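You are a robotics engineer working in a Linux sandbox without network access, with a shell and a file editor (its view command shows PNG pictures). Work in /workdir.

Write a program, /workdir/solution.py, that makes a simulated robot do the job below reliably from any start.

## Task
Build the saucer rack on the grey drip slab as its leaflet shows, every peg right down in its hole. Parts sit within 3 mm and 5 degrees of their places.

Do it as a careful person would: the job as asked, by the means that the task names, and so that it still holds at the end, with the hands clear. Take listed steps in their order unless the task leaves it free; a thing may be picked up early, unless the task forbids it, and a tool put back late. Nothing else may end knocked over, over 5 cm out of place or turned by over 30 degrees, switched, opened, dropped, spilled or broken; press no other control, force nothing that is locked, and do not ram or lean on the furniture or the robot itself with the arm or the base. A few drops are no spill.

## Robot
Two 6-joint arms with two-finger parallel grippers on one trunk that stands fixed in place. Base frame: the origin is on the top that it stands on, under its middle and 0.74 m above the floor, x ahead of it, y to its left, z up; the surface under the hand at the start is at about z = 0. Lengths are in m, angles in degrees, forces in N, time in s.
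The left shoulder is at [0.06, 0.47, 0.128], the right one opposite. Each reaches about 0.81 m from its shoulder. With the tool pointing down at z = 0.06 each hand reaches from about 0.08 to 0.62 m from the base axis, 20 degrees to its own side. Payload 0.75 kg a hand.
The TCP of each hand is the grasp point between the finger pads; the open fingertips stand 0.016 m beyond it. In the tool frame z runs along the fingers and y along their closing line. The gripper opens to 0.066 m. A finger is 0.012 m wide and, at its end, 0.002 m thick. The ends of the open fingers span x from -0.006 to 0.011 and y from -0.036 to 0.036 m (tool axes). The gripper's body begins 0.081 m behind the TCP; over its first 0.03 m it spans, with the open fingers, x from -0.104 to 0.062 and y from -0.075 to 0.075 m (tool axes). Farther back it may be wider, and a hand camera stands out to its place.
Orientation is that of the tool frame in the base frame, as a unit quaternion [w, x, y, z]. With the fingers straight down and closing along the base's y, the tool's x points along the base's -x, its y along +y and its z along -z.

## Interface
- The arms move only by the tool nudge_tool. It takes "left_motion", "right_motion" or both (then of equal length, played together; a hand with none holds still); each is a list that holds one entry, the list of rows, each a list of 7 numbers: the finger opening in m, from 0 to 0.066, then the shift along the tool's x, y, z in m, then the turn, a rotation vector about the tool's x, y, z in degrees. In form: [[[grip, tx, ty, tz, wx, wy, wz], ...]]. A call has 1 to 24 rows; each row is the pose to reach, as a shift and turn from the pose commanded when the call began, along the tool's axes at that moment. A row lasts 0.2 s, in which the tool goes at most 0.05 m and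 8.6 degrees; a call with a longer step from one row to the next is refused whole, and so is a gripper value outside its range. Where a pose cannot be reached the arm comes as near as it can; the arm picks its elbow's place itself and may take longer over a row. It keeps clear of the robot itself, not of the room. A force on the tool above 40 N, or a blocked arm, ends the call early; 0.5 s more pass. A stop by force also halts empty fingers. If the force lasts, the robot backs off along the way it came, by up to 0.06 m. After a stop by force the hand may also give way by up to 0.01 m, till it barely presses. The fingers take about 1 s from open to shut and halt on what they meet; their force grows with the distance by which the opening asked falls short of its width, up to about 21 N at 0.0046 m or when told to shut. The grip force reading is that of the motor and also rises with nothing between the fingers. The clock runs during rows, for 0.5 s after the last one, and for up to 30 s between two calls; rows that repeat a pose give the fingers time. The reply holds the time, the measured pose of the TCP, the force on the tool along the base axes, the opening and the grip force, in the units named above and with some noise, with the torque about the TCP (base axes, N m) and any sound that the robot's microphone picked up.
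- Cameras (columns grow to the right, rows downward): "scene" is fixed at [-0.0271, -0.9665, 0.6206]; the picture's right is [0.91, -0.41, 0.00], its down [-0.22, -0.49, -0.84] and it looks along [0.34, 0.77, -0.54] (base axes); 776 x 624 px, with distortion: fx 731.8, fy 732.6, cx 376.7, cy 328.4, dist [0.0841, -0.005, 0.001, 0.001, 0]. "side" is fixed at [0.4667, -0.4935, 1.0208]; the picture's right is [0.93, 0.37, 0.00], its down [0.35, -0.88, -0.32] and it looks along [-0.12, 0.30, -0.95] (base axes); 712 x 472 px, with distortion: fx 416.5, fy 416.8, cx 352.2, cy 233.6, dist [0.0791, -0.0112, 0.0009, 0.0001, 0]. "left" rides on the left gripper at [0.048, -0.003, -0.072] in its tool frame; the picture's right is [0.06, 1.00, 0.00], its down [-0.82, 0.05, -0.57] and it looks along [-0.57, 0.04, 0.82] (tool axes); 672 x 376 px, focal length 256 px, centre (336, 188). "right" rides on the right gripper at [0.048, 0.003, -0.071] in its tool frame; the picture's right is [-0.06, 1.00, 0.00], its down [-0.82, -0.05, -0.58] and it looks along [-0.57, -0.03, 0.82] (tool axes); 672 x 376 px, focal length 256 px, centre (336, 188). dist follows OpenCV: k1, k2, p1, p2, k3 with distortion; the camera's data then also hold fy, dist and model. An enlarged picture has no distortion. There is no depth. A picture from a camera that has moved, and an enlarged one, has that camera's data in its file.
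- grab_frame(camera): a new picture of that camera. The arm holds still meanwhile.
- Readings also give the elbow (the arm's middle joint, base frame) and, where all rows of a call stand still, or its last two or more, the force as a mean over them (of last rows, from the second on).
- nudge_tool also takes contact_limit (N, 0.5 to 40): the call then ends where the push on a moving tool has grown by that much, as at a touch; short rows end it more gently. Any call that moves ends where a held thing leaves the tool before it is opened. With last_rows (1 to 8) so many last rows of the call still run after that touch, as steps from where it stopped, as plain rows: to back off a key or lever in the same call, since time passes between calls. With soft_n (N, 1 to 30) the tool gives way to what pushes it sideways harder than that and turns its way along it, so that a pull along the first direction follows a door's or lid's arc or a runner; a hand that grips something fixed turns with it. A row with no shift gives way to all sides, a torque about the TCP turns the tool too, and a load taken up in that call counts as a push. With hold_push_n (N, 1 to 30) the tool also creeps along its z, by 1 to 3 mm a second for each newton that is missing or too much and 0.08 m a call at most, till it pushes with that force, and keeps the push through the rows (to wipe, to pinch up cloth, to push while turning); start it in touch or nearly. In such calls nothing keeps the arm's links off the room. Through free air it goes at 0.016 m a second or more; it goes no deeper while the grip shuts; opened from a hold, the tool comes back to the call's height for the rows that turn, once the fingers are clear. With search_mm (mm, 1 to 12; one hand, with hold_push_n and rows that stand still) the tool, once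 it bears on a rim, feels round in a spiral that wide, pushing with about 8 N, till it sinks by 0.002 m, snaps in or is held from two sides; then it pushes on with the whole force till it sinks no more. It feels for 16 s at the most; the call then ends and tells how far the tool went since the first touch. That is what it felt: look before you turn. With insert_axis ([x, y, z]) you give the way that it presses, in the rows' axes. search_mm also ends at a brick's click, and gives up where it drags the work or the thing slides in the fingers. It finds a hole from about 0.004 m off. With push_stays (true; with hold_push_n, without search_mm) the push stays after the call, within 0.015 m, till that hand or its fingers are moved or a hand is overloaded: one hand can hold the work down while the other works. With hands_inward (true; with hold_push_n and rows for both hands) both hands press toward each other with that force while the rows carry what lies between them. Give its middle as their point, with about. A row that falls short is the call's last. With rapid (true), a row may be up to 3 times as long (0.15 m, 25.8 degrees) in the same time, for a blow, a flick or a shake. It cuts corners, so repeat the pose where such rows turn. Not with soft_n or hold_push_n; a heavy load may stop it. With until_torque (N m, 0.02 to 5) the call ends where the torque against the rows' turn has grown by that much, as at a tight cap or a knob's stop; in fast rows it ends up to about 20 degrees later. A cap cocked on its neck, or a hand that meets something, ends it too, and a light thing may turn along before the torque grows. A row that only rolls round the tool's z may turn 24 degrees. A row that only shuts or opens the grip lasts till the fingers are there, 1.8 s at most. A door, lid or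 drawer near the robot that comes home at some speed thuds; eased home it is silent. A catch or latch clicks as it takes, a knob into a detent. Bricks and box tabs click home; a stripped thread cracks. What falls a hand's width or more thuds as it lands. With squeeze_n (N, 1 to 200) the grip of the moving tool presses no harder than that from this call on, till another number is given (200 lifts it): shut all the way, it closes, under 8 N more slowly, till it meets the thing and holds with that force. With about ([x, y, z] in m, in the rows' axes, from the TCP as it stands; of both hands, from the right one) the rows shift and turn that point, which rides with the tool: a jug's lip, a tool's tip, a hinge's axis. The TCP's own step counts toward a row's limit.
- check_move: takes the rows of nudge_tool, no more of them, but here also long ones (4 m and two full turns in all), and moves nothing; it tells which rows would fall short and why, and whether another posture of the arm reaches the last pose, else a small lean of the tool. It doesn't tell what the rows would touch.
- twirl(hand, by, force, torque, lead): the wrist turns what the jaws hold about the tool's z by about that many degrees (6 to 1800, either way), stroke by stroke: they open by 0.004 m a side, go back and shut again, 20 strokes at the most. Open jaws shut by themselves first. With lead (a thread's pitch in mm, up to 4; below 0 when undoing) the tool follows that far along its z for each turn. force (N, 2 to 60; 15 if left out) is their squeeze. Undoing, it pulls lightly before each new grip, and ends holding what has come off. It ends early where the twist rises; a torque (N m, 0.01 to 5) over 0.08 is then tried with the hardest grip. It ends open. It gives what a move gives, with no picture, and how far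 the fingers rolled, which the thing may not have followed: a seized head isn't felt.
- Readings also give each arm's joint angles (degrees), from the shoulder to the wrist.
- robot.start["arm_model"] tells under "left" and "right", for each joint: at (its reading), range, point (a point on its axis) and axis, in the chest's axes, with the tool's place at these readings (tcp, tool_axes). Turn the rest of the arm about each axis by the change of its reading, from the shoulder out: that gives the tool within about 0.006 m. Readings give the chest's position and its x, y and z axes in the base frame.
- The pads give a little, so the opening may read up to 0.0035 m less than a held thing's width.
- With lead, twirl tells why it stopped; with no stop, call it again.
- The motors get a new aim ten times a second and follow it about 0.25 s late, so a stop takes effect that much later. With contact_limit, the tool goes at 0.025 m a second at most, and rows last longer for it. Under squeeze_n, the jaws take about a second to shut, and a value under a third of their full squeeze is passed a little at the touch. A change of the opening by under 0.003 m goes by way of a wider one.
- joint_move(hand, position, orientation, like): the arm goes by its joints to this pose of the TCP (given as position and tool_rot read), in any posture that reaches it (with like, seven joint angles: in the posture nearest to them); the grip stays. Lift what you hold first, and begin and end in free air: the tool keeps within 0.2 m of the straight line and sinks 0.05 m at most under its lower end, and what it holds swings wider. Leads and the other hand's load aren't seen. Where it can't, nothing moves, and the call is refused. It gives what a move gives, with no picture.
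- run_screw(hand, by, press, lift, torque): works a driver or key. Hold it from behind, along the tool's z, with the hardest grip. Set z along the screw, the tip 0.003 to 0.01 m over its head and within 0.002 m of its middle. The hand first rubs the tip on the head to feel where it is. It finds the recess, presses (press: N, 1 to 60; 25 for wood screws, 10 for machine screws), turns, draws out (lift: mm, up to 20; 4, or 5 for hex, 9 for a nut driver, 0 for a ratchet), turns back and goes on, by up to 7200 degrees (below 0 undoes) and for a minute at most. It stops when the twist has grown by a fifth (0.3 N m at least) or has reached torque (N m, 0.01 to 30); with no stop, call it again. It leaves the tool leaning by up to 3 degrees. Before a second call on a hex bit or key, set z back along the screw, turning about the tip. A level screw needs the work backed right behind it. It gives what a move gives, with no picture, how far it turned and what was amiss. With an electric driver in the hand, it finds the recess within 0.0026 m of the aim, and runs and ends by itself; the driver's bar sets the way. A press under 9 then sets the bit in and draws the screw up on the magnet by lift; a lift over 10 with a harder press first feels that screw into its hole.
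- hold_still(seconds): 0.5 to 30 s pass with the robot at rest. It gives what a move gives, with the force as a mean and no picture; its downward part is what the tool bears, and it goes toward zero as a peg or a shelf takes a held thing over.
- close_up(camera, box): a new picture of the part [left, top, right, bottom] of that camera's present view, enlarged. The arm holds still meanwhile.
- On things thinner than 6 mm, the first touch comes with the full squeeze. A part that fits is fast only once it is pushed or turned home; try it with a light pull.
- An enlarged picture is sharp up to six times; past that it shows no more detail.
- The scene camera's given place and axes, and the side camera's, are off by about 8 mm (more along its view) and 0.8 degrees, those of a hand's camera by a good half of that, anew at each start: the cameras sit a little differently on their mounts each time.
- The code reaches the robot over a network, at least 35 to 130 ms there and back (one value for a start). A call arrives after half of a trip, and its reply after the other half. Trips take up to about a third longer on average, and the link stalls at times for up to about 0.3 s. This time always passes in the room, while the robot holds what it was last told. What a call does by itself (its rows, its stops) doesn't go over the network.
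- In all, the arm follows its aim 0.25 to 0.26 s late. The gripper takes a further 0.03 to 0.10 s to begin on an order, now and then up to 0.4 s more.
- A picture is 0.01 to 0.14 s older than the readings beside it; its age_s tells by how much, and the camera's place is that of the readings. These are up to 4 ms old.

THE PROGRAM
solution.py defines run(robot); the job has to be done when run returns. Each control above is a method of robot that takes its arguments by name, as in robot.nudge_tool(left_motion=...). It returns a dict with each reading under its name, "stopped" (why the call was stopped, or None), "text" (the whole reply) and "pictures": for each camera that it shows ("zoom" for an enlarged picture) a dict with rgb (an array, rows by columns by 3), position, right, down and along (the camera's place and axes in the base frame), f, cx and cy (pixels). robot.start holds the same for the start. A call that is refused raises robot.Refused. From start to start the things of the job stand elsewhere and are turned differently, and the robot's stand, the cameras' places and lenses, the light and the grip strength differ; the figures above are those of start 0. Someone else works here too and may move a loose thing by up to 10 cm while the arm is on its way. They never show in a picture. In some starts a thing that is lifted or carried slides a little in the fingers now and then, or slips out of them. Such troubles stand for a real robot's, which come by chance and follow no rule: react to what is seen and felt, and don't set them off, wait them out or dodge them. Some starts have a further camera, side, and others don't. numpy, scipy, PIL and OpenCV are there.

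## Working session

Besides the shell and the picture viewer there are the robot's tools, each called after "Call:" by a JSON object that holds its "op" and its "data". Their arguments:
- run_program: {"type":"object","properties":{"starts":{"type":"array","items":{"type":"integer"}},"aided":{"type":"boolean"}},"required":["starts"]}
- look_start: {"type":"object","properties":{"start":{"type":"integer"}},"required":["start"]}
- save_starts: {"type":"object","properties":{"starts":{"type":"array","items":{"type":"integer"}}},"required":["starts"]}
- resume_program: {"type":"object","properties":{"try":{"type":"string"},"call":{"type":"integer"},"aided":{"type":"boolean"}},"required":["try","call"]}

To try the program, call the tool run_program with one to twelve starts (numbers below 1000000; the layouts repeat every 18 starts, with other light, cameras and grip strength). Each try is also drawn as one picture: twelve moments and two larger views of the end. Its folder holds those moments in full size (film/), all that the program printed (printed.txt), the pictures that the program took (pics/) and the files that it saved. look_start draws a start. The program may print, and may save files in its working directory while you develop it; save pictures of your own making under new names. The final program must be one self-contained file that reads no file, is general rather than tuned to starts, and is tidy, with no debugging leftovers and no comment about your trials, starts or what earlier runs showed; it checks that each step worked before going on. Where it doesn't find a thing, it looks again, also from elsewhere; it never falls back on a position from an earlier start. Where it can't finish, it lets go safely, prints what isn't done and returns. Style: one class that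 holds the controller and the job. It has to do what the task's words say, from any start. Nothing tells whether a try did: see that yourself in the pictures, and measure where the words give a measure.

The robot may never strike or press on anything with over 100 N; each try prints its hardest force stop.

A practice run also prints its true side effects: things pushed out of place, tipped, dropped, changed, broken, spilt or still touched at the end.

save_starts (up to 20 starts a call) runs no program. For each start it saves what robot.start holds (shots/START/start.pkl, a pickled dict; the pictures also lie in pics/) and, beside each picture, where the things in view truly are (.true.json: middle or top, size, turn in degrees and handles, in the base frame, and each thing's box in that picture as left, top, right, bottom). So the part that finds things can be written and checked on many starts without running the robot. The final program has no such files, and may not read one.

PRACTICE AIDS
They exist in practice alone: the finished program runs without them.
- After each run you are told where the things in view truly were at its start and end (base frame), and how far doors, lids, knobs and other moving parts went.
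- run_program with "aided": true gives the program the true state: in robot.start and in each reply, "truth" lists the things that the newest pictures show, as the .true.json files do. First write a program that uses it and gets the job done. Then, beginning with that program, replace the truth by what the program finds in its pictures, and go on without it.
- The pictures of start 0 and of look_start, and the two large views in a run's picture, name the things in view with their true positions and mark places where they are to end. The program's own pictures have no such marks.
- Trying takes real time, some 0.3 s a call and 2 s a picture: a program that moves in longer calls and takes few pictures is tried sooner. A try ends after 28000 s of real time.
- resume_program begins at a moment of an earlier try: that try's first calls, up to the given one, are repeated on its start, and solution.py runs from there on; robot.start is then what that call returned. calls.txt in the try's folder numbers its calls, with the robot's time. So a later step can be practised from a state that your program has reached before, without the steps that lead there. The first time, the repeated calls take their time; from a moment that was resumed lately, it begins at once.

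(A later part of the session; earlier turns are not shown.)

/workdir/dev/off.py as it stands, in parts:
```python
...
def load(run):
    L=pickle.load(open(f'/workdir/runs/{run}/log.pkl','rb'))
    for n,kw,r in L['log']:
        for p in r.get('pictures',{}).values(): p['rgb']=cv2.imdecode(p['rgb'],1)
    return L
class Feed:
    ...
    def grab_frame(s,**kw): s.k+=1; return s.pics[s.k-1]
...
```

```bash
cd /workdir && wc -l runs/007_start2/trace.txt && grep -n "PICK\|PLACE" runs/007_start2/trace.txt && tail -n 135 runs/007_start2/trace.txt | cut -c1-230
```

```text
350 runs/007_start2/trace.txt
1:  37.1 c24   PICK right rail [407.3 -238.5 -0.0] pitch 0 [0.0 0.0 9.0] yaw 84 real 64
9:  63.2 c32   PLACE right [329.7 -215.1 12.1]
22:  77.8 c44   PICK right rail [475.6 -269.2 -0.0] pitch 0 [0.0 0.0 9.0] yaw 87 real 122
29:  88.7 c50   PLACE right [249.7 -214.9 12.1]
44: 107.3 c64   PICK right short peg [302.8 -5.2 5.8] pitch 0 [0.0 0.0 56.0] yaw 33 real 174
52: 121.5 c71   PLACE right [329.2 -254.8 11.8]
68: 138.0 c86   PICK right short peg [300.7 38.7 5.9] pitch 0 [0.0 0.0 56.0] yaw 33 real 226
77: 153.5 c94   PLACE right [329.4 -214.8 11.8]
96: 175.4 c112  PICK right short peg [214.8 -9.4 5.9] pitch 0 [0.0 0.0 56.0] yaw 33 real 286
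103: 187.3 c118  PLACE right [329.6 -174.8 11.8]
120: 205.5 c134  PICK right short peg [212.5 34.4 5.9] pitch 0 [0.0 0.0 56.0] yaw 33 real 340
127: 217.5 c140  PLACE right [249.3 -254.1 11.9]
143: 234.4 c155  PICK right short peg [346.5 -3.3 5.8] pitch 10 [0.0 0.0 56.0] yaw 48 real 389
150: 246.1 c161  PLACE right [249.1 -214.0 11.8]
169: 268.4 c179  PICK right short peg [388.2 43.0 5.9] pitch 18 [0.0 0.0 63.0] yaw 93 real 442
179: 286.4 c188  PLACE right [249.2 -174.0 11.7]
196: 306.5 c204  PICK right tall peg [258.2 -7.5 5.7] pitch 0 [0.0 0.0 78.0] yaw 63 real 503
204: 320.7 c211  PLACE right [329.5 -294.6 11.9]
220: 338.9 c226  PICK right tall peg [256.0 36.5 5.7] pitch 0 [0.0 0.0 78.0] yaw 63 real 566
227: 351.1 c232  PLACE right [329.4 -134.7 11.9]
245: 371.8 c249  PICK right tall peg [343.6 40.6 5.9] pitch 10 [0.0 0.0 78.0] yaw 63 real 633
253: 385.8 c256  PLACE right [249.0 -294.1 11.8]
272: 408.9 c274  PICK right tall peg [390.0 -1.2 6.0] pitch 10 [0.0 0.0 78.0] yaw 63 real 711
279: 421.2 c280  PLACE right [248.9 -134.0 11.8]
296: 440.6 c296  PICK right bar [303.7 -555.7 -0.0] pitch 0 [0.0 0.0 7.5] yaw 23 real 774
306: 459.4 c305  PLACE right [290.0 -134.9 112.1]
 334.6 c223      look74 zoom HELD 0.41 d[-0.5 0.0 -0.1 0.0 0.3 0.0] sd[1.3 0.2 2.2 0.2 1.3 0.8]
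 336.9 c224      grip 0.022 gap 21.7 0.1
 338.9 c225      go z145 err [-1.6 -0.8 2.6] [0.3 -0.3 0.0] F [0.1 0.2 -2.7] gap 21.7
 338.9 c226      look75  
 338.9 c226  PICK right tall peg [256.0 36.5 5.7] pitch 0 [0.0 0.0 78.0] yaw 63 real 566
 343.2 c227      travel right [256.8 38.4 148.7] err [3.2 0.6 -4.9] gap 21.7
 343.2 c228      look76  holder#1 0.99 d[-0.2 -1.4 -0.1]; tall peg#10 0.86 d[-0.1 -1.3 -0.2]; tall peg#14 0.88 d[-0.1 -1.6 -0.3]; tall peg#15 0.83 d[-0.2 -1.7 -0.2]
 345.1 c229      go z137 err [0.6 -0.1 -5.9] [-0.7 0.0 -0.3] F [3.8 9.1 0.1] gap 21.7
 347.2 c230      go z95 err [0.7 -0.6 -0.2] [-0.2 -0.3 -0.3] F [2.9 8.1 1.1] gap 21.7
 348.8 c231      grip 0.0 gap 8.7 20.0
 351.1 c232      go z130 err [-0.2 0.0 0.5] [0.1 0.1 0.2] F [-3.0 -7.1 -1.5] gap 8.7
 351.1 c232  PLACE right [329.4 -134.7 11.9]
 351.1 c233      look77  HELD 0.86 d[-0.3 -1.0 -2.4 0.2 -0.6 -0.0] sd[0.3 0.2 0.9 0.1 0.3 0.7]
 351.1 c234      look78 zoom HELD 0.77 d[0.6 -0.0 -0.9 0.0 0.1 -0.0] sd[0.2 0.1 0.5 0.1 0.2 0.7]
 355.5 c235      travel right [331.2 -134.3 152.1] err [-2.1 0.5 2.7] gap 8.7
 355.5 c236      look79  HELD 0.69 d[-1.6 0.1 1.3 0.1 2.0 0.0] sd[1.3 0.2 0.9 0.1 1.0 0.8]; slab#0 0.39 d[-0.3 0.2 -0.8]; bar#5 0.89 d[0.6 -0.4 -1.0]; tall peg#15 0.91 d[-0.3 0.5 -1.1]
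 355.5 c237      look80 zoom HELD 0.69 d[0.3 -0.1 0.5 -0.0 -0.4 -0.0] sd[0.5 0.1 0.6 0.1 0.5 0.8]; holder#1 0.47 d[-0.3 0.5 0.1]
 358.2 c238      go z132 err [1.1 -0.7 0.4] [-0.1 0.3 0.0] F [-0.4 -0.9 0.2] gap 8.7
 358.2 c239      look81  HELD 0.74 d[-0.1 -0.0 -0.1 0.0 0.1 -0.0] sd[0.5 0.1 0.6 0.1 0.5 0.8]; slab#0 0.31 d[0.1 -0.1 0.0]
 360.3 c240      go z123 err [0.3 -0.3 -0.7] [-0.3 -0.4 -0.1] F [0.9 -0.2 1.0] gap 8.7
 361.9 c241      go z123 err [-0.8 0.3 -0.1] [-0.1 -0.0 0.4] F [-0.7 0.0 -2.2] gap 8.7
 363.5 c242      go z123 err [-0.3 -0.0 0.2] [-0.0 0.1 0.2] F [0.3 0.0 -0.5] gap 8.7
 365.6 c243      PUSH z113 err [0.3 1.1 0.7] [0.2 -0.0 -0.2] F [1.1 0.8 1.3] gap 8.7
 367.4 c244      PUSH z98 err [1.3 1.8 2.8] [0.6 -0.5 0.1] F [0.5 1.0 8.7] gap 8.7
 367.4 c245      look82  HELD 0.46 d[-2.9 -0.7 -0.1 -0.4 1.2 -0.0] sd[2.2 0.3 1.6 0.3 1.9 0.8]; slab#0 0.10 d[0.0 0.1 0.2]
 367.4 c246      look83 zoom HELD 0.49 d[-0.2 -0.9 0.2 -0.7 0.9 0.0] sd[1.2 0.2 0.9 0.1 1.2 0.8]; slab#0 0.31 d[-0.1 -0.0 0.1]
 369.7 c247      grip 0.022 gap 21.9 0.0
 371.8 c248      go z146 err [0.2 -0.5 -0.9] [-0.0 0.0 -0.1] F [0.2 1.3 -3.5] gap 21.9
 371.8 c249      look84  slab#0 0.31 d[0.5 0.3 -0.2]
 371.8 c249  PICK right tall peg [343.6 40.6 5.9] pitch 10 [0.0 0.0 78.0] yaw 63 real 633
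 376.2 c250      travel right [343.6 40.7 149.1] err [0.7 3.5 -2.3] gap 21.9
 376.2 c251      look85  holder#1 1.00 d[0.3 -1.4 0.4]; tall peg#14 0.94 d[0.4 -1.5 0.3]; tall peg#15 0.82 d[0.2 -1.6 0.5]
 378.1 c252      go z137 err [-0.1 -1.0 -3.8] [-0.5 0.2 -0.0] F [4.4 9.1 1.5] gap 21.9
 380.4 c253      go z95 err [-0.9 0.4 1.5] [-0.1 0.5 -0.0] F [4.4 8.8 0.9] gap 21.9
 382.0 c254      go z95 err [0.4 -0.5 -0.4] [-0.1 -0.1 -0.2] F [3.6 5.3 -1.1] gap 21.9
 383.6 c255      grip 0.0 gap 8.7 19.9
 385.8 c256      go z130 err [-0.9 -1.6 -4.8] [-0.5 0.4 0.2] F [-3.3 -4.8 -1.9] gap 8.7
 385.8 c256  PLACE right [249.0 -294.1 11.8]
 385.8 c257      look86  HELD 0.75 d[-0.6 -0.8 0.0 0.1 0.9 -0.0] sd[0.7 0.2 1.4 0.1 0.8 0.7]
 385.8 c258      look87 zoom HELD 0.74 d[-0.0 0.0 0.3 0.1 0.2 -0.0] sd[0.5 0.1 1.1 0.1 0.5 0.7]
 390.7 c259      travel right [247.8 -293.6 148.5] err [-1.8 -1.7 3.5] gap 8.7
 390.7 c260      look88  HELD 0.70 d[-1.3 -0.0 5.3 0.0 1.7 0.0] sd[0.4 0.1 0.6 0.1 0.6 0.8]
 390.7 c261      look89 zoom HELD 0.69 d[-0.4 0.1 0.1 0.1 0.3 -0.0] sd[0.2 0.1 0.4 0.1 0.4 0.8]
 393.7 c262      go z125 err [-1.0 -0.5 -2.1] [-0.1 0.3 -0.3] F [0.3 0.1 2.4] gap 8.7
 393.7 c263      look90  HELD 0.74 d[-0.0 -0.0 0.1 -0.0 -0.1 -0.0] sd[0.2 0.1 0.4 0.1 0.3 0.8]
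 395.8 c264      go z116 err [1.3 1.3 2.6] [0.2 -0.5 0.2] F [-0.5 -0.5 8.0] gap 8.7
 397.4 c265      go z116 err [1.6 0.8 2.5] [0.2 -0.4 0.2] F [0.1 0.9 10.9] gap 8.7
 399.1 c266      go z116 err [0.3 0.5 1.6] [0.0 -0.3 0.2] F [0.1 0.7 10.4] gap 8.7
 400.7 c267      go z116 err [0.2 0.7 1.4] [0.0 -0.3 0.2] F [-0.9 -0.2 10.7] gap 8.7
 402.7 c268      PUSH z106 err [0.5 1.1 0.8] [0.3 -0.1 0.0] F [-0.4 -0.2 10.8] gap 8.7
 404.5 c269      PUSH z91 err [0.0 0.9 1.1] [0.3 -0.2 0.3] F [-1.4 0.1 11.5] gap 8.7
 404.5 c270      look91  HELD 0.42 d[-1.0 -0.3 0.0 -0.2 0.1 -0.0] sd[1.9 0.3 1.5 0.2 1.8 0.8]; tall peg#9 0.00 d[0.4 0.1 0.4]
 404.5 c271      look92 zoom HELD 0.52 d[2.1 -0.3 0.2 -0.3 -2.2 0.0] sd[1.2 0.2 1.5 0.2 1.3 0.8]; tall peg#9 0.00 d[0.0 0.0 0.1]
 406.9 c272      grip 0.022 gap 21.7 0.0
 408.9 c273      go z136 err [-1.5 -0.4 -0.2] [0.2 0.3 -0.3] F [-0.5 -0.9 -2.0] gap 21.7
 408.9 c274      look93  tall peg#14 0.00 d[0.0 0.1 -0.1]
 408.9 c274  PICK right tall peg [390.0 -1.2 6.0] pitch 10 [0.0 0.0 78.0] yaw 63 real 711
 413.5 c275      travel right [389.9 -1.0 149.1] err [0.8 -0.6 -6.8] gap 21.7
 413.5 c276      look94  tall peg#15 0.89 d[0.1 -1.1 -0.4]
 415.3 c277      go z137 err [0.9 -1.0 -10.0] [-1.1 0.5 -0.2] F [5.0 6.7 0.8] gap 21.7
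 417.4 c278      go z95 err [0.1 -0.4 -0.3] [-0.2 0.1 0.0] F [4.7 6.5 1.5] gap 21.7
 419.0 c279      grip 0.0 gap 8.7 20.9
 421.2 c280      go z130 err [0.1 0.2 3.6] [0.1 -0.0 0.1] F [-0.2 -0.1 -2.3] gap 8.7
 421.2 c280  PLACE right [248.9 -134.0 11.8]
 421.2 c281      look95  HELD 0.76 d[0.7 -0.6 -2.6 -0.3 -1.5 -0.0] sd[0.4 0.1 1.0 0.1 0.5 0.7]
 421.2 c282      look96 zoom HELD 0.78 d[-0.2 0.0 0.4 0.1 0.9 -0.0] sd[0.3 0.1 0.8 0.1 0.3 0.7]
 425.9 c283      travel right [249.3 -133.8 151.1] err [-1.6 -0.5 2.4] gap 8.7
 425.9 c284      look97  HELD 0.75 d[-2.0 0.1 0.1 0.1 0.9 0.0] sd[1.3 0.2 1.7 0.1 1.0 0.8]; tall peg#10 0.28 d[0.7 -0.2 -0.6]; tall peg#14 0.03 d[0.8 -0.2 -0.5]
 425.9 c285      look98 zoom HELD 0.80 d[0.6 -0.0 1.0 -0.0 -0.6 0.0] sd[0.6 0.1 0.7 0.1 0.5 0.8]; holder#1 0.35 d[0.2 0.1 0.1]
 428.6 c286      go z132 err [-0.7 -0.3 -3.1] [-0.2 0.2 0.1] F [-0.1 0.2 0.8] gap 8.7
 428.6 c287      look99  HELD 0.78 d[-0.1 0.0 0.0 -0.0 0.1 -0.0] sd[0.5 0.1 0.7 0.1 0.4 0.8]; tall peg#14 0.05 d[0.0 0.2 -0.0]
 430.7 c288      go z123 err [0.6 0.1 0.3] [0.2 -0.0 -0.2] F [-0.4 -0.2 1.1] gap 8.7
 432.3 c289      go z123 err [0.3 0.0 0.2] [0.1 -0.0 -0.2] F [1.5 1.1 -0.2] gap 8.7
 434.3 c290      PUSH z113 err [-0.1 -0.1 -0.7] [-0.0 -0.1 -0.1] F [0.3 -0.1 0.9] gap 8.7
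 436.1 c291      PUSH z98 err [0.6 1.1 3.1] [0.4 -0.2 0.2] F [-0.8 -0.2 7.5] gap 8.7
 436.1 c292      look100  HELD 0.57 d[-2.3 -0.9 0.0 -0.6 1.5 0.0] sd[2.0 0.3 1.6 0.2 1.7 0.8]
 436.1 c293      look101 zoom HELD 0.59 d[0.1 -0.3 -0.0 -0.2 0.5 -0.0] sd[1.1 0.2 1.6 0.1 1.1 0.8]; holder#1 0.17 d[-0.0 0.0 -0.0]; tall peg#10 0.22 d[-0.1 0.0 -0.0]
 438.6 c294      grip 0.022 gap 21.9 0.1
 440.6 c295      go z146 err [0.7 -0.4 1.3] [0.1 -0.2 -0.1] F [0.0 0.4 -2.8] gap 21.9
 440.6 c296      look102  tall peg#14 0.08 d[-0.0 -0.1 -0.4]
 440.6 c296  PICK right bar [303.7 -555.7 -0.0] pitch 0 [0.0 0.0 7.5] yaw 23 real 774
 442.8 c297      grip 0.030000000000000002 gap 29.8 0.0
 448.1 c298      travel right [305.5 -554.9 58.5] err [-1.5 5.3 -5.4] gap 29.8
 448.1 c299      look103  
 450.1 c300      go z46 err [-0.2 1.4 -1.5] [0.0 0.4 0.2] F [-0.5 0.2 1.7] gap 29.8
 452.1 c301      go z18 err [0.9 2.4 0.1] [0.4 0.0 0.4] F [2.1 -0.3 1.8] gap 29.8
 453.7 c302      go z18 err [1.0 -0.1 1.6] [-0.2 -0.6 0.2] F [1.6 -1.1 -1.5] gap 29.8
 455.3 c303      go z18 err [0.6 0.3 -0.2] [-0.1 -0.1 -0.0] F [-2.0 1.6 0.7] gap 29.8
 457.1 c304      grip 0.0 gap 16.9 20.2
 459.4 c305      go z53 err [-0.1 -0.3 -0.6] [-0.0 0.0 -0.1] F [0.4 -0.8 -2.8] gap 16.9
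 459.4 c305  PLACE right [290.0 -134.9 112.1]
 459.4 c306      look104  HELD 0.93 d[-0.1 -0.4 0.5 0.2 0.8 -0.6] sd[0.2 0.2 0.3 1.0 0.2 0.2]
 464.6 c307      travel right [292.7 -134.6 172.1] err [0.5 -2.6 -5.6] gap 16.9
 464.6 c308      look105  HELD 0.84 d[0.1 -0.1 0.1 -0.1 0.4 -0.1] sd[0.2 0.2 0.3 0.9 0.2 0.2]; tall peg#14 0.00 d[0.4 -0.0 -0.2]
 466.9 c309      go z154 err [1.4 -0.5 -1.8] [-0.5 -0.0 0.0] F [0.7 1.1 0.6] gap 16.9
 466.9 c310      look106  HELD 0.95 d[-0.0 0.0 0.0 0.2 -0.0 -0.0] sd[0.1 0.2 0.3 0.7 0.2 0.2]
 469.0 c311      go z145 err [0.2 0.2 -0.9] [0.0 -0.0 -0.1] F [0.6 0.5 0.3] gap 16.9
 471.0 c312      PUSH z135 err [-0.1 0.2 3.3] [0.5 -0.1 -0.1] F [0.3 0.9 4.7] gap 16.9
 472.9 c313      PUSH z126 err [1.9 3.0 10.4] [1.3 -0.7 -0.0] F [0.7 1.0 13.6] gap 16.9
 472.9 c313    !! place the bar did not go right down
 472.9 c313  Traceback (most recent call last):
  File "solution.py", line 1326, in run
    b.run()
    ~~~~~^^
  File "solution.py", line 1246, in run
    self.fit("bar", self.slab, flat(RAIL_X + x, 0, SLAB_TOP + SHOULDER, 90 * DEG))
    ~~~~~~~~^^^^^^^^^^^^^^^^^^^^^^^^^^^^^^^^^^^^^^^^^^^^^^^^^^^^^^^^^^^^^^^^^^^^^^
  File "solution.py", line 1235, in fit
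    self.place(arm, seat)
    ~~~~~~~~~~^^^^^^^^^^^
  File "solution.py", line 1286, in g
    try: r = f(*a, **k)
             ~^^^^^^^^^
  File "solution.py", line 1188, in place
    raise RuntimeError(f"the {part.kind} did not go right down")
RuntimeError: the bar did not go right down

 472.9 c313  end 0 slab False [0. 0. 0. 0. 0. 0.]
 472.9 c313  end 1 holder False [-267.5   11.3   -0.2    0.    -0.    92.9]
 472.9 c313  end 2 rail True [ -36.8  -40.6   11.6   -0.     0.1 -179.9]
 472.9 c313  end 3 rail True [ -36.4   40.2   11.8   -0.     0.1 -179.9]
 472.9 c313  end 4 cup False [216.1 -43.5  -0.1   0.    0.   90.2]
 472.9 c313  end 5 bar False [199.8 116.   -0.3   0.    0.  165.9]
 472.9 c313  end 6 bar False [-119.4    2.1  118.3    1.6    0.5   89.9]
 472.9 c313  end 7 short peg True [-76.2  40.7  11.9   0.4  -0.   90.1]
 472.9 c313  end 8 short peg True [  3.1 -40.1  11.8   0.3  -0.2  90.1]
 472.9 c313  end 9 tall peg True [43.5 40.9 11.9  0.  -0.2 90.1]
 472.9 c313  end 10 tall peg True [-117.    40.7   11.9    0.1    0.1   90.1]
 472.9 c313  end 11 short peg True [ 3.8 40.8 11.7  0.3 -0.3 90.1]
 472.9 c313  end 12 short peg True [-36.8  40.7  11.7   0.4  -0.2  90.1]
 472.9 c313  end 13 short peg True [-36.7 -41.   11.8   0.2  -0.1  90.1]
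 472.9 c313  end 14 tall peg True [ 43.2 -40.4  11.1   0.   -0.   90.1]
 472.9 c313  end 15 tall peg True [-117.3  -41.2   11.9    0.3   -0.1   90.1]
 472.9 c313  end 16 short peg True [-77.2 -41.1  11.8   0.4  -0.   90.1]
 472.9 c313  offsets [-0.07 -0.01  0.19 -0.43 -2.54 -0.63] band [0.22 0.26 0.51 0.11 0.14 0.1 ]
```

```bash
cd /workdir && cat > dev/mont.py <<'E'
import sys,cv2,numpy as np
run=sys.argv[1]; ids=[int(a) for a in sys.argv[2:]]
ims=[]
for i in ids:
    im=cv2.imread(f'/workdir/runs/{run}/look{i:03d}.jpg'); cv2.putText(im,str(i),(10,30),0,1,(255,0,255),2); ims.append(im)
if len(ims)%2: ims.append(ims[0]*0)
m=np.vstack([np.hstack(ims[k:k+2]) for k in range(0,len(ims),2)])
cv2.imwrite('/tmp/m.png',m)
E
python3 dev/mont.py 007_start2 86 87 88 89 90 91
```

```text
(no output)
```

View /tmp/m.png

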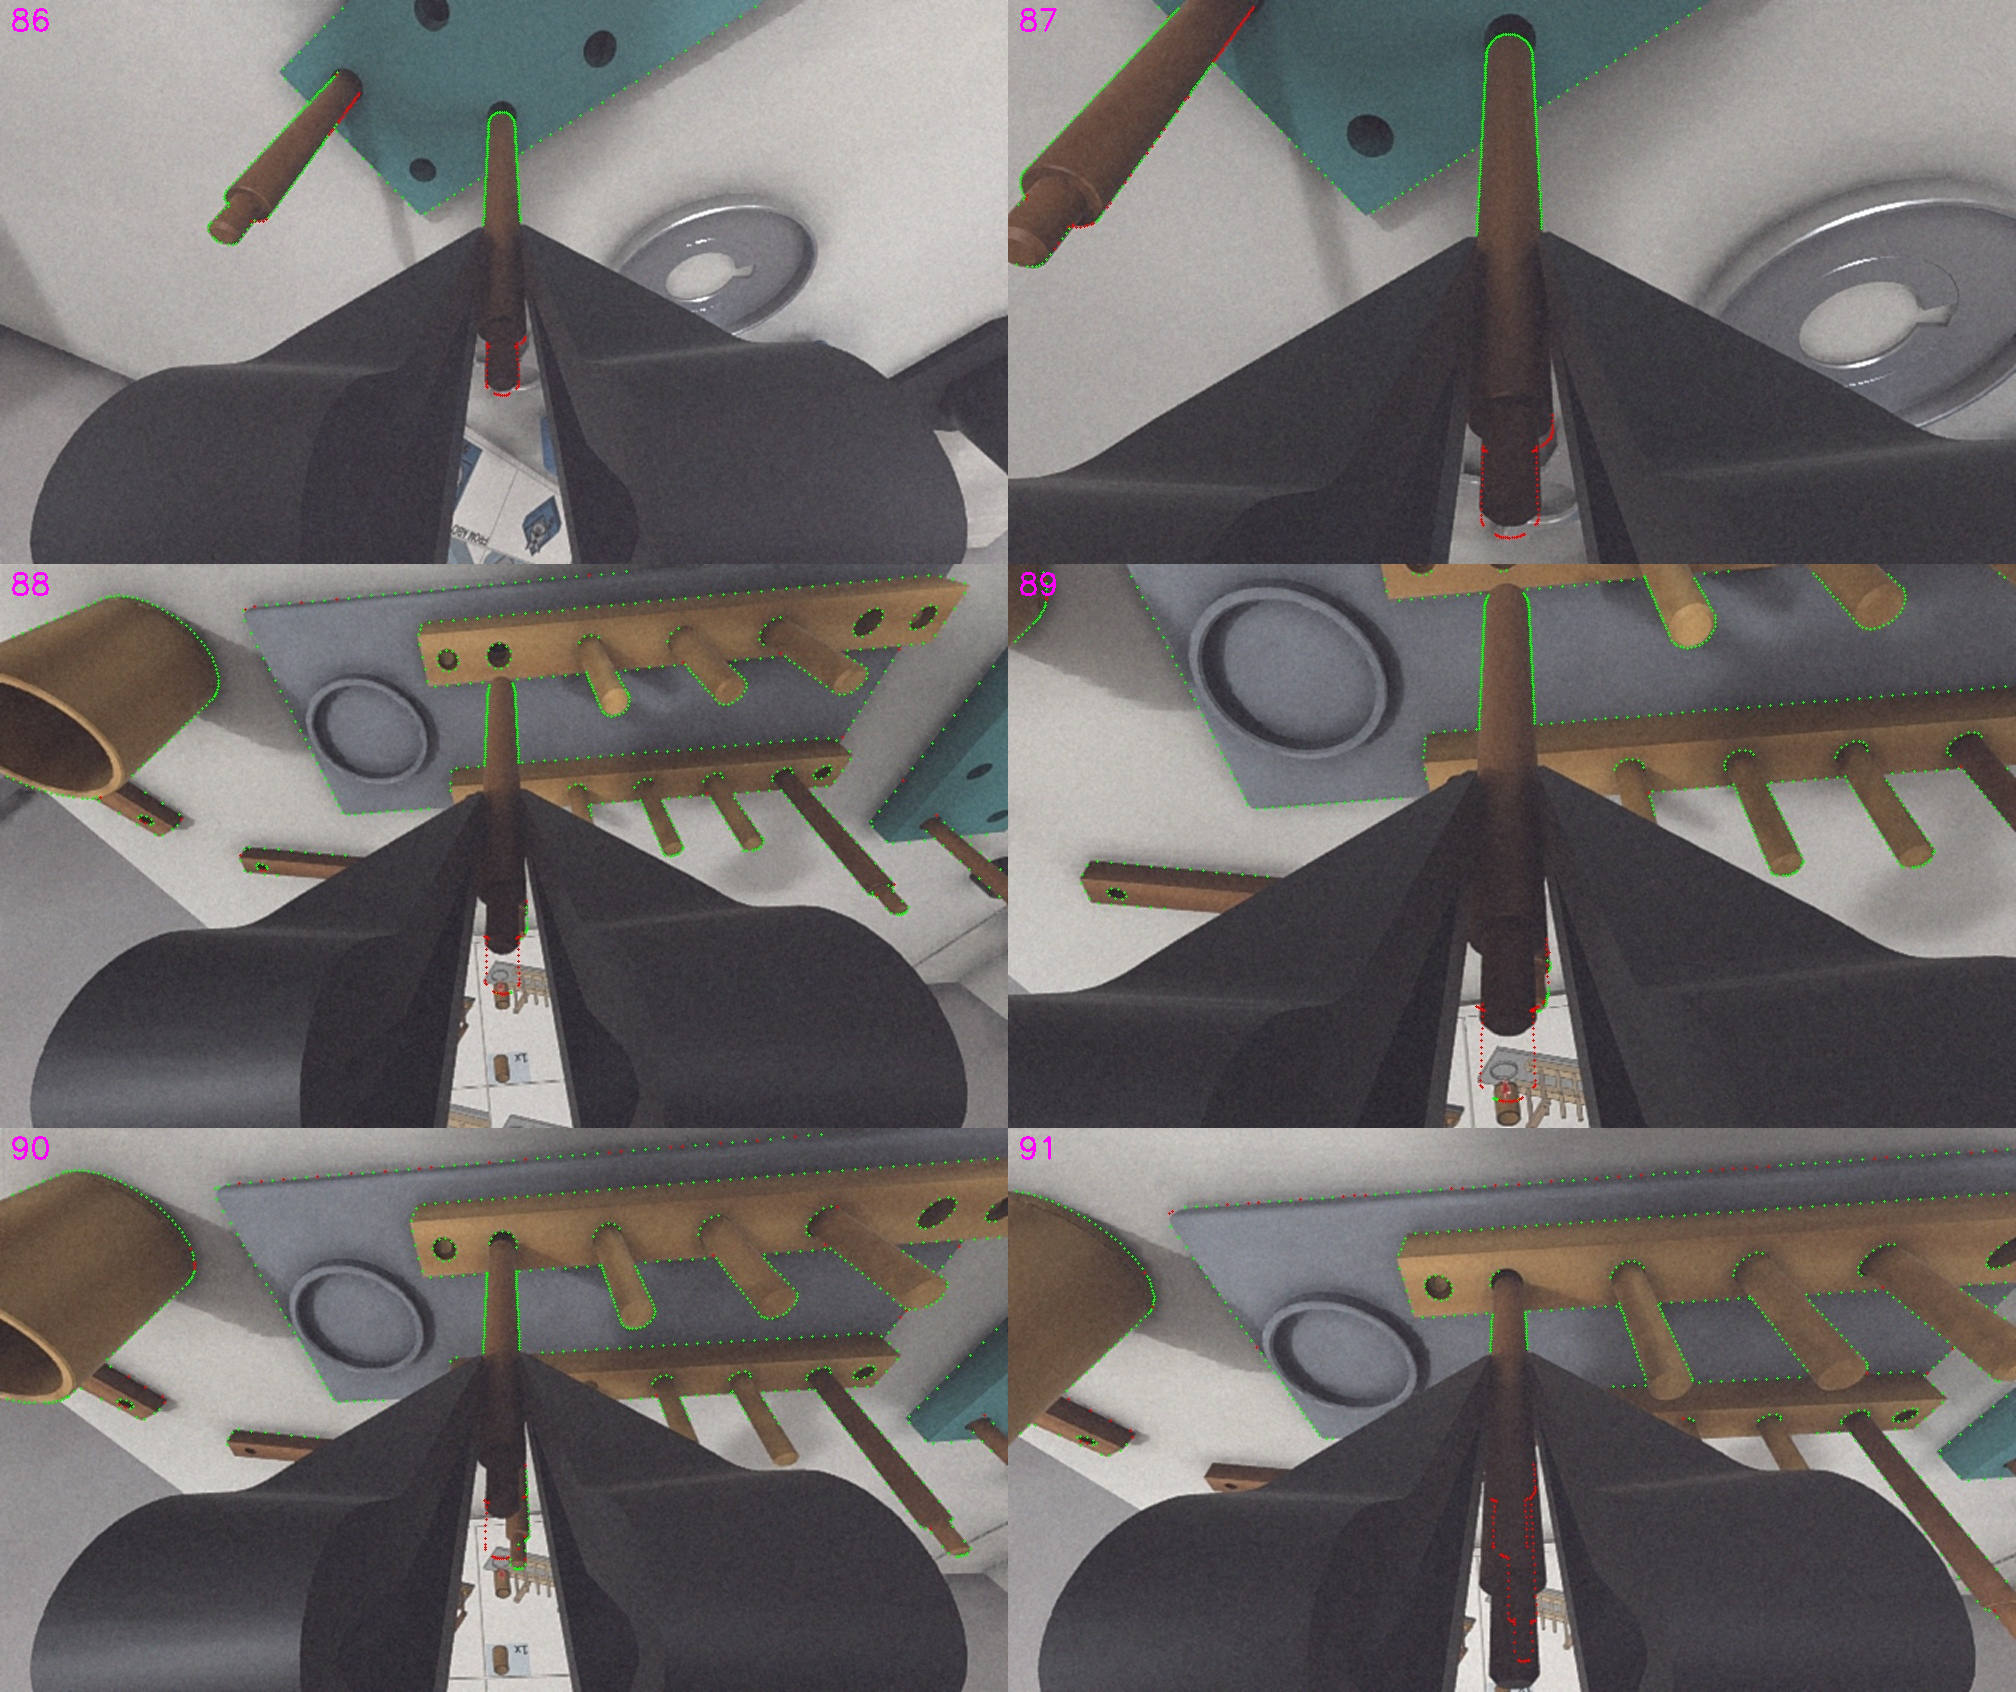

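```bash
cd /workdir && python3 dev/mont.py 007_start2 104 105 106 57 58 59; ls runs/007_start2 runs/007_start2/film | grep -v look; grep -n "look5[4-9]\|look6[0-4]" runs/007_start2/trace.txt | cut -c1-160
```

```text
runs/007_start2:
calls.txt
film
film.png
log.pkl
pics
printed.txt
solution.py
trace.txt

runs/007_start2/film:
00_0s.png
01_23s.png
02_54s.png
03_78s.png
04_100s.png
05_128s.png
06_162s.png
07_201s.png
08_253s.png
09_313s.png
10_391s.png
11_473s.png
157: 252.6 c168      look54  HELD 0.89 d[-0.0 -0.0 0.1 -0.0 0.0 -0.0] sd[0.2 0.1 0.4 0.1 0.3 0.8]
164: 263.7 c175      look55  HELD 1.00 d[-3.3 -0.5 0.0 -0.4 1.2 -0.0] sd[1.7 0.3 1.6 0.3 1.9 0.8]
165: 263.7 c176      look56 zoom HELD 0.91 d[0.0 -0.3 -0.1 -0.4 1.0 -0.0] sd[1.2 0.2 1.6 0.2 1.8 0.8]
168: 268.4 c179      look57  cup#4 0.21 d[0.5 0.1 -0.3]
171: 273.7 c181      look58  holder#1 1.00 d[1.0 -0.2 0.1]
180: 286.4 c189      look59  HELD 0.94 d[0.4 -0.6 -0.4 0.1 -0.2 -0.0] sd[0.5 0.2 0.8 0.2 0.6 0.7]; tall peg#14 0.76 d[0.1 -1.2 -0.5]; tall peg#15 0.93 d[-0.1 -1
181: 286.4 c190      look60 zoom HELD 0.92 d[0.1 -0.1 -0.2 -0.1 0.3 -0.0] sd[0.3 0.1 0.4 0.1 0.3 0.7]
183: 291.9 c192      look61  HELD 0.96 d[-1.4 -0.0 1.6 -0.0 1.2 0.0] sd[0.4 0.2 0.7 0.1 0.6 0.8]
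184: 291.9 c193      look62 zoom HELD 0.92 d[0.0 0.0 0.0 0.0 -0.0 0.0] sd[0.3 0.1 0.5 0.1 0.3 0.8]
186: 294.6 c195      look63  HELD 0.91 d[-0.0 0.0 0.1 0.0 -0.0 -0.0] sd[0.3 0.1 0.4 0.1 0.3 0.8]
191: 302.1 c200      look64  HELD 1.00 d[-2.9 -0.7 2.2 -0.6 2.1 -0.0] sd[1.7 0.2 0.7 0.2 1.8 0.8]; slab#0 0.50 d[0.4 0.2 0.2]
```

View /tmp/m.png

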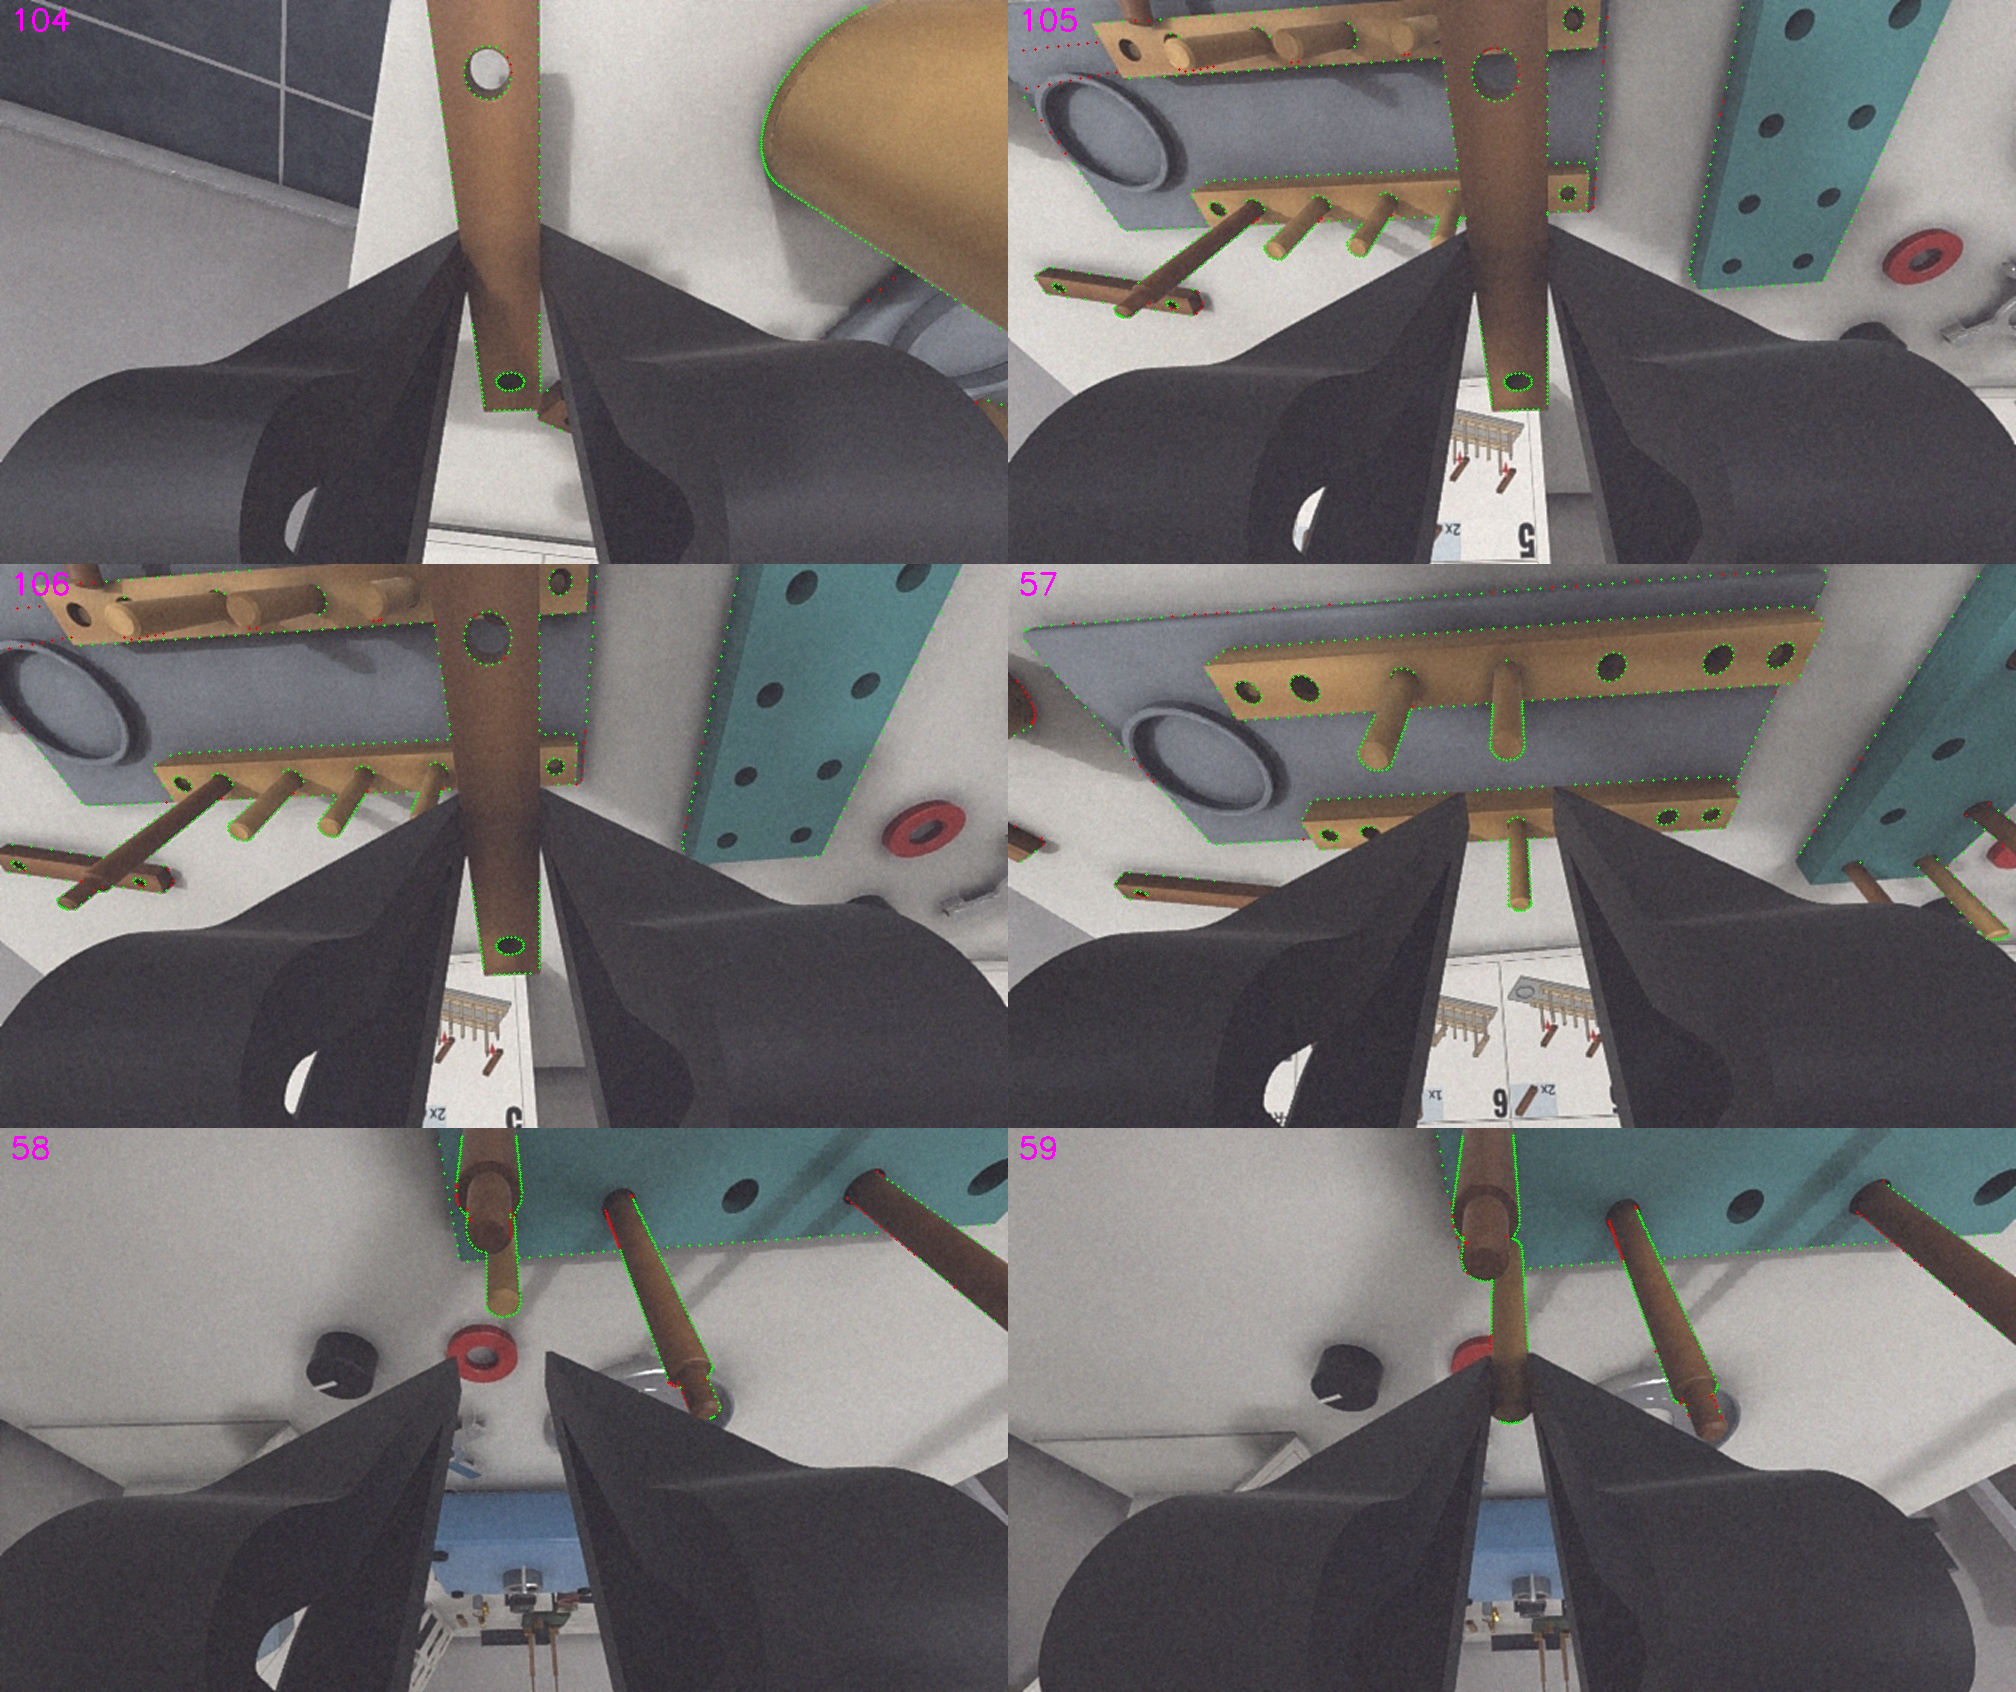

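```bash
cd /workdir && python3 -c "
import cv2
im=cv2.imread('runs/007_start2/film.png'); print(im.shape)
h,w=im.shape[:2]
cv2.imwrite('/tmp/m.png',im[int(h*0.55):])
print(cv2.imread('runs/007_start2/film/11_473s.png').shape)
"; python3 - <<'E'
import json,glob
for n in range(18):
    d=json.load(open(f'/workdir/shots/{n}/pics/000_scene.json'))
    print(n,[round(v,2) for v in d['position']],[round(v,2) for v in d['along']],round(d['f']), 'side' if glob.glob(f'/workdir/shots/{n}/pics/*side.png') else '')
E
```

```text
(1000, 1280, 3)
(400, 640, 3)
0 [-0.03, -0.97, 0.62] [0.34, 0.77, -0.54] 732 side
1 [0.04, -0.96, 0.63] [0.28, 0.79, -0.54] 777 side
2 [0.09, -0.87, 0.72] [0.21, 0.68, -0.71] 706 side
3 [-0.03, 0.28, 0.79] [0.32, -0.53, -0.78] 829 side
4 [-0.3, 0.3, 0.59] [0.62, -0.59, -0.52] 734 side
5 [-0.44, 0.62, 0.72] [0.53, -0.7, -0.48] 857 side
6 [0.41, 0.39, 0.75] [-0.25, -0.61, -0.75] 649 side
7 [-0.01, 0.66, 0.93] [0.29, -0.61, -0.74] 770 side
8 [0.5, 0.5, 1.11] [-0.22, -0.52, -0.82] 857 side
9 [-0.77, -1.42, 1.56] [0.48, 0.58, -0.66] 857 side
10 [-0.55, -0.86, 1.46] [0.51, 0.41, -0.76] 857 side
11 [-0.19, -0.77, 1.13] [0.34, 0.5, -0.8] 857 side
12 [-0.1, 0.3, 0.84] [0.42, -0.48, -0.77] 857 side
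13 [-0.71, -0.85, 0.87] [0.7, 0.5, -0.51] 857 side
14 [-0.32, -0.74, 1.17] [0.48, 0.4, -0.78] 857 side
15 [-0.21, -0.76, 1.21] [0.42, 0.45, -0.79] 857 side
16 [-0.74, -1.48, 1.54] [0.49, 0.59, -0.64] 857 side
17 [-0.5, -1.24, 1.35] [0.45, 0.56, -0.7] 857 side
```

View /tmp/m.png

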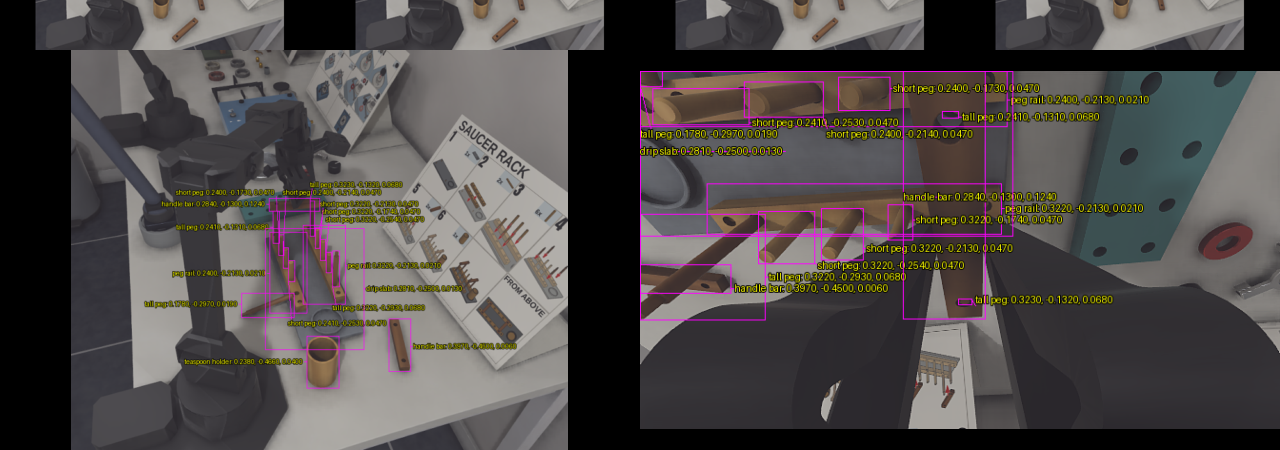

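```bash
cd /workdir && tail -5 runs/007_start2/calls.txt | cut -c1-200 && cat > solution.py <<'E'
import numpy as np, cv2
def run(robot):
    r = robot.hold_still(seconds=0.5)
    for name in ("scene", "side"):
        p = robot.grab_frame(camera=name)["pictures"][name]
        d = np.array([0.283, -0.131, 0.11]) - p["position"]
        u = p["cx"] + p["f"] * (d @ p["right"]) / (d @ p["along"]); v = p["cy"] + p["f"] * (d @ p["down"]) / (d @ p["along"])
        s = 0.085 * p["f"] / (d @ p["along"])
        q = robot.close_up(camera=name, box=[int(u - s), int(v - s*.7), int(u + s), int(v + s*.7)])
    q = robot.grab_frame(camera="right")
    for t in q["truth"]:
        if "bar" in t["name"] or "tall" in t["name"]: print({k: v for k, v in t.items() if k != "box"})
E
```

```text
309 466.9 s nudge_tool
310 467.0 s grab_frame
311 469.0 s nudge_tool
312 471.0 s nudge_tool
313 472.9 s nudge_tool
```

Call:
{"op": "resume_program", "data": {"try": "007_start2", "call": 313, "aided": true}}

```text
start 2: the program ran to its end; ended at 475 s after 6 calls; force stops 0; side effects: saucer bar1 is still touched; picture: runs/008_start2/film.png
truly, at the start (base frame, m): peg rail middle [0.399, -0.237, 0.009], turned 84.0 degrees; peg rail middle [0.467, -0.268, 0.009], turned 87.0 degrees; tall peg middle [0.335, 0.042, 0.062], turned 93.0 degrees; tall peg middle [0.381, 0.0, 0.062], turned 93.0 degrees; short peg middle [0.203, 0.035, 0.041], turned 93.0 degrees; short peg middle [0.293, -0.004, 0.041], turned 93.0 degrees; short peg middle [0.206, -0.008, 0.041], turned 93.0 degrees; short peg middle [0.291, 0.04, 0.041], turned 93.0 degrees; short peg middle [0.337, -0.002, 0.041], turned 93.0 degrees; short peg middle [0.379, 0.044, 0.041], turned 93.0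 degrees; tall peg middle [0.247, 0.038, 0.062], turned 93.0 degrees; tall peg middle [0.25, -0.006, 0.062], turned 93.0 degrees; handle bar middle [0.397, -0.45, 0.006], turned -104.0 degrees; handle bar middle [0.296, -0.555, 0.006], turned -156.0 degrees; teaspoon holder middle [0.238, -0.466, 0.04], turned -143.0 degrees; peg holder middle [0.292, 0.018, 0.011], turned -87.0 degrees
truly, at the end (base frame, m): peg rail middle [0.322, -0.213, 0.021], turned 90.0 degrees; peg rail middle [0.24, -0.213, 0.021], turned 90.0 degrees; tall peg middle [0.178, -0.297, 0.019], turned -109.0 degrees; tall peg middle [0.241, -0.131, 0.068], turned 31.0 degrees; short peg middle [0.241, -0.253, 0.047], turned 61.0 degrees; short peg middle [0.322, -0.254, 0.047], turned 60.0 degrees; short peg middle [0.322, -0.174, 0.047], turned 61.0 degrees; short peg middle [0.322, -0.213, 0.047], turned 60.0 degrees; short peg middle [0.24, -0.214, 0.047], turned 45.0 degrees; short peg middle [0.24, -0.173, 0.047], turned 5.0 degrees; tall peg middle [0.323, -0.132, 0.068], turned 31.0 degrees; tall peg middle [0.322, -0.293, 0.068], turned 30.0 degrees; handle bar middle [0.397, -0.45, 0.006], turned -104.0 degrees; handle bar middle [0.284, -0.13, 0.123], turned -180.0 degrees; teaspoon holder middle [0.238, -0.466, 0.04], turned -143.0 degrees; drip slab middle [0.281, -0.25, 0.013], turned -90.0 degrees
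{'name': 'tall peg', 'centre': [0.178, -0.297, 0.019], 'size': [0.01, 0.01, 0.112], 'yaw': -109.0, 'tilt': 107, 'foot_top_z': [-0.004, 0.042]}
{'name': 'tall peg', 'centre': [0.241, -0.131, 0.068], 'size': [0.01, 0.01, 0.112], 'yaw': 31.0, 'tilt': 2, 'foot_top_z': [0.011, 0.124]}
{'name': 'tall peg', 'centre': [0.323, -0.132, 0.068], 'size': [0.01, 0.01, 0.112], 'yaw': 31.0, 'tilt': 2, 'foot_top_z': [0.011, 0.124]}
{'name': 'tall peg', 'centre': [0.322, -0.293, 0.068], 'size': [0.01, 0.01, 0.112], 'yaw': 30.0, 'tilt': 0, 'foot_top_z': [0.012, 0.124]}
{'name': 'handle bar', 'centre': [0.397, -0.45, 0.006], 'size': [0.108, 0.018, 0.012], 'yaw': -104.0, 'tilt': 0, 'foot_top_z': [0.0, 0.012]}
{'name': 'handle bar', 'centre': [0.284, -0.13, 0.123], 'size': [0.108, 0.018, 0.012], 'yaw': -180.0, 'tilt': 8, 'foot_top_z': [0.11, 0.137]}
```

```bash
cd /workdir && ls runs/008_start2/pics | head -20 && python3 -c "
import cv2,glob,numpy as np
f=sorted(glob.glob('runs/008_start2/pics/*zoom*.png')); ims=[cv2.imread(x) for x in f]; print([i.shape for i in ims])
ims=[cv2.resize(i,(700,int(700*i.shape[0]/i.shape[1]))) for i in ims]
h=max(i.shape[0] for i in ims)
cv2.imwrite('/tmp/m.png',np.hstack([np.pad(i,((0,h-i.shape[0]),(0,0),(0,0))) for i in ims]))"
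```

```text
359_scene.json
359_scene.png
360_zoom.json
360_zoom.png
361_side.json
361_side.png
362_zoom.json
362_zoom.png
363_right.json
363_right.png
[(628, 776, 3), (475, 712, 3)]
```

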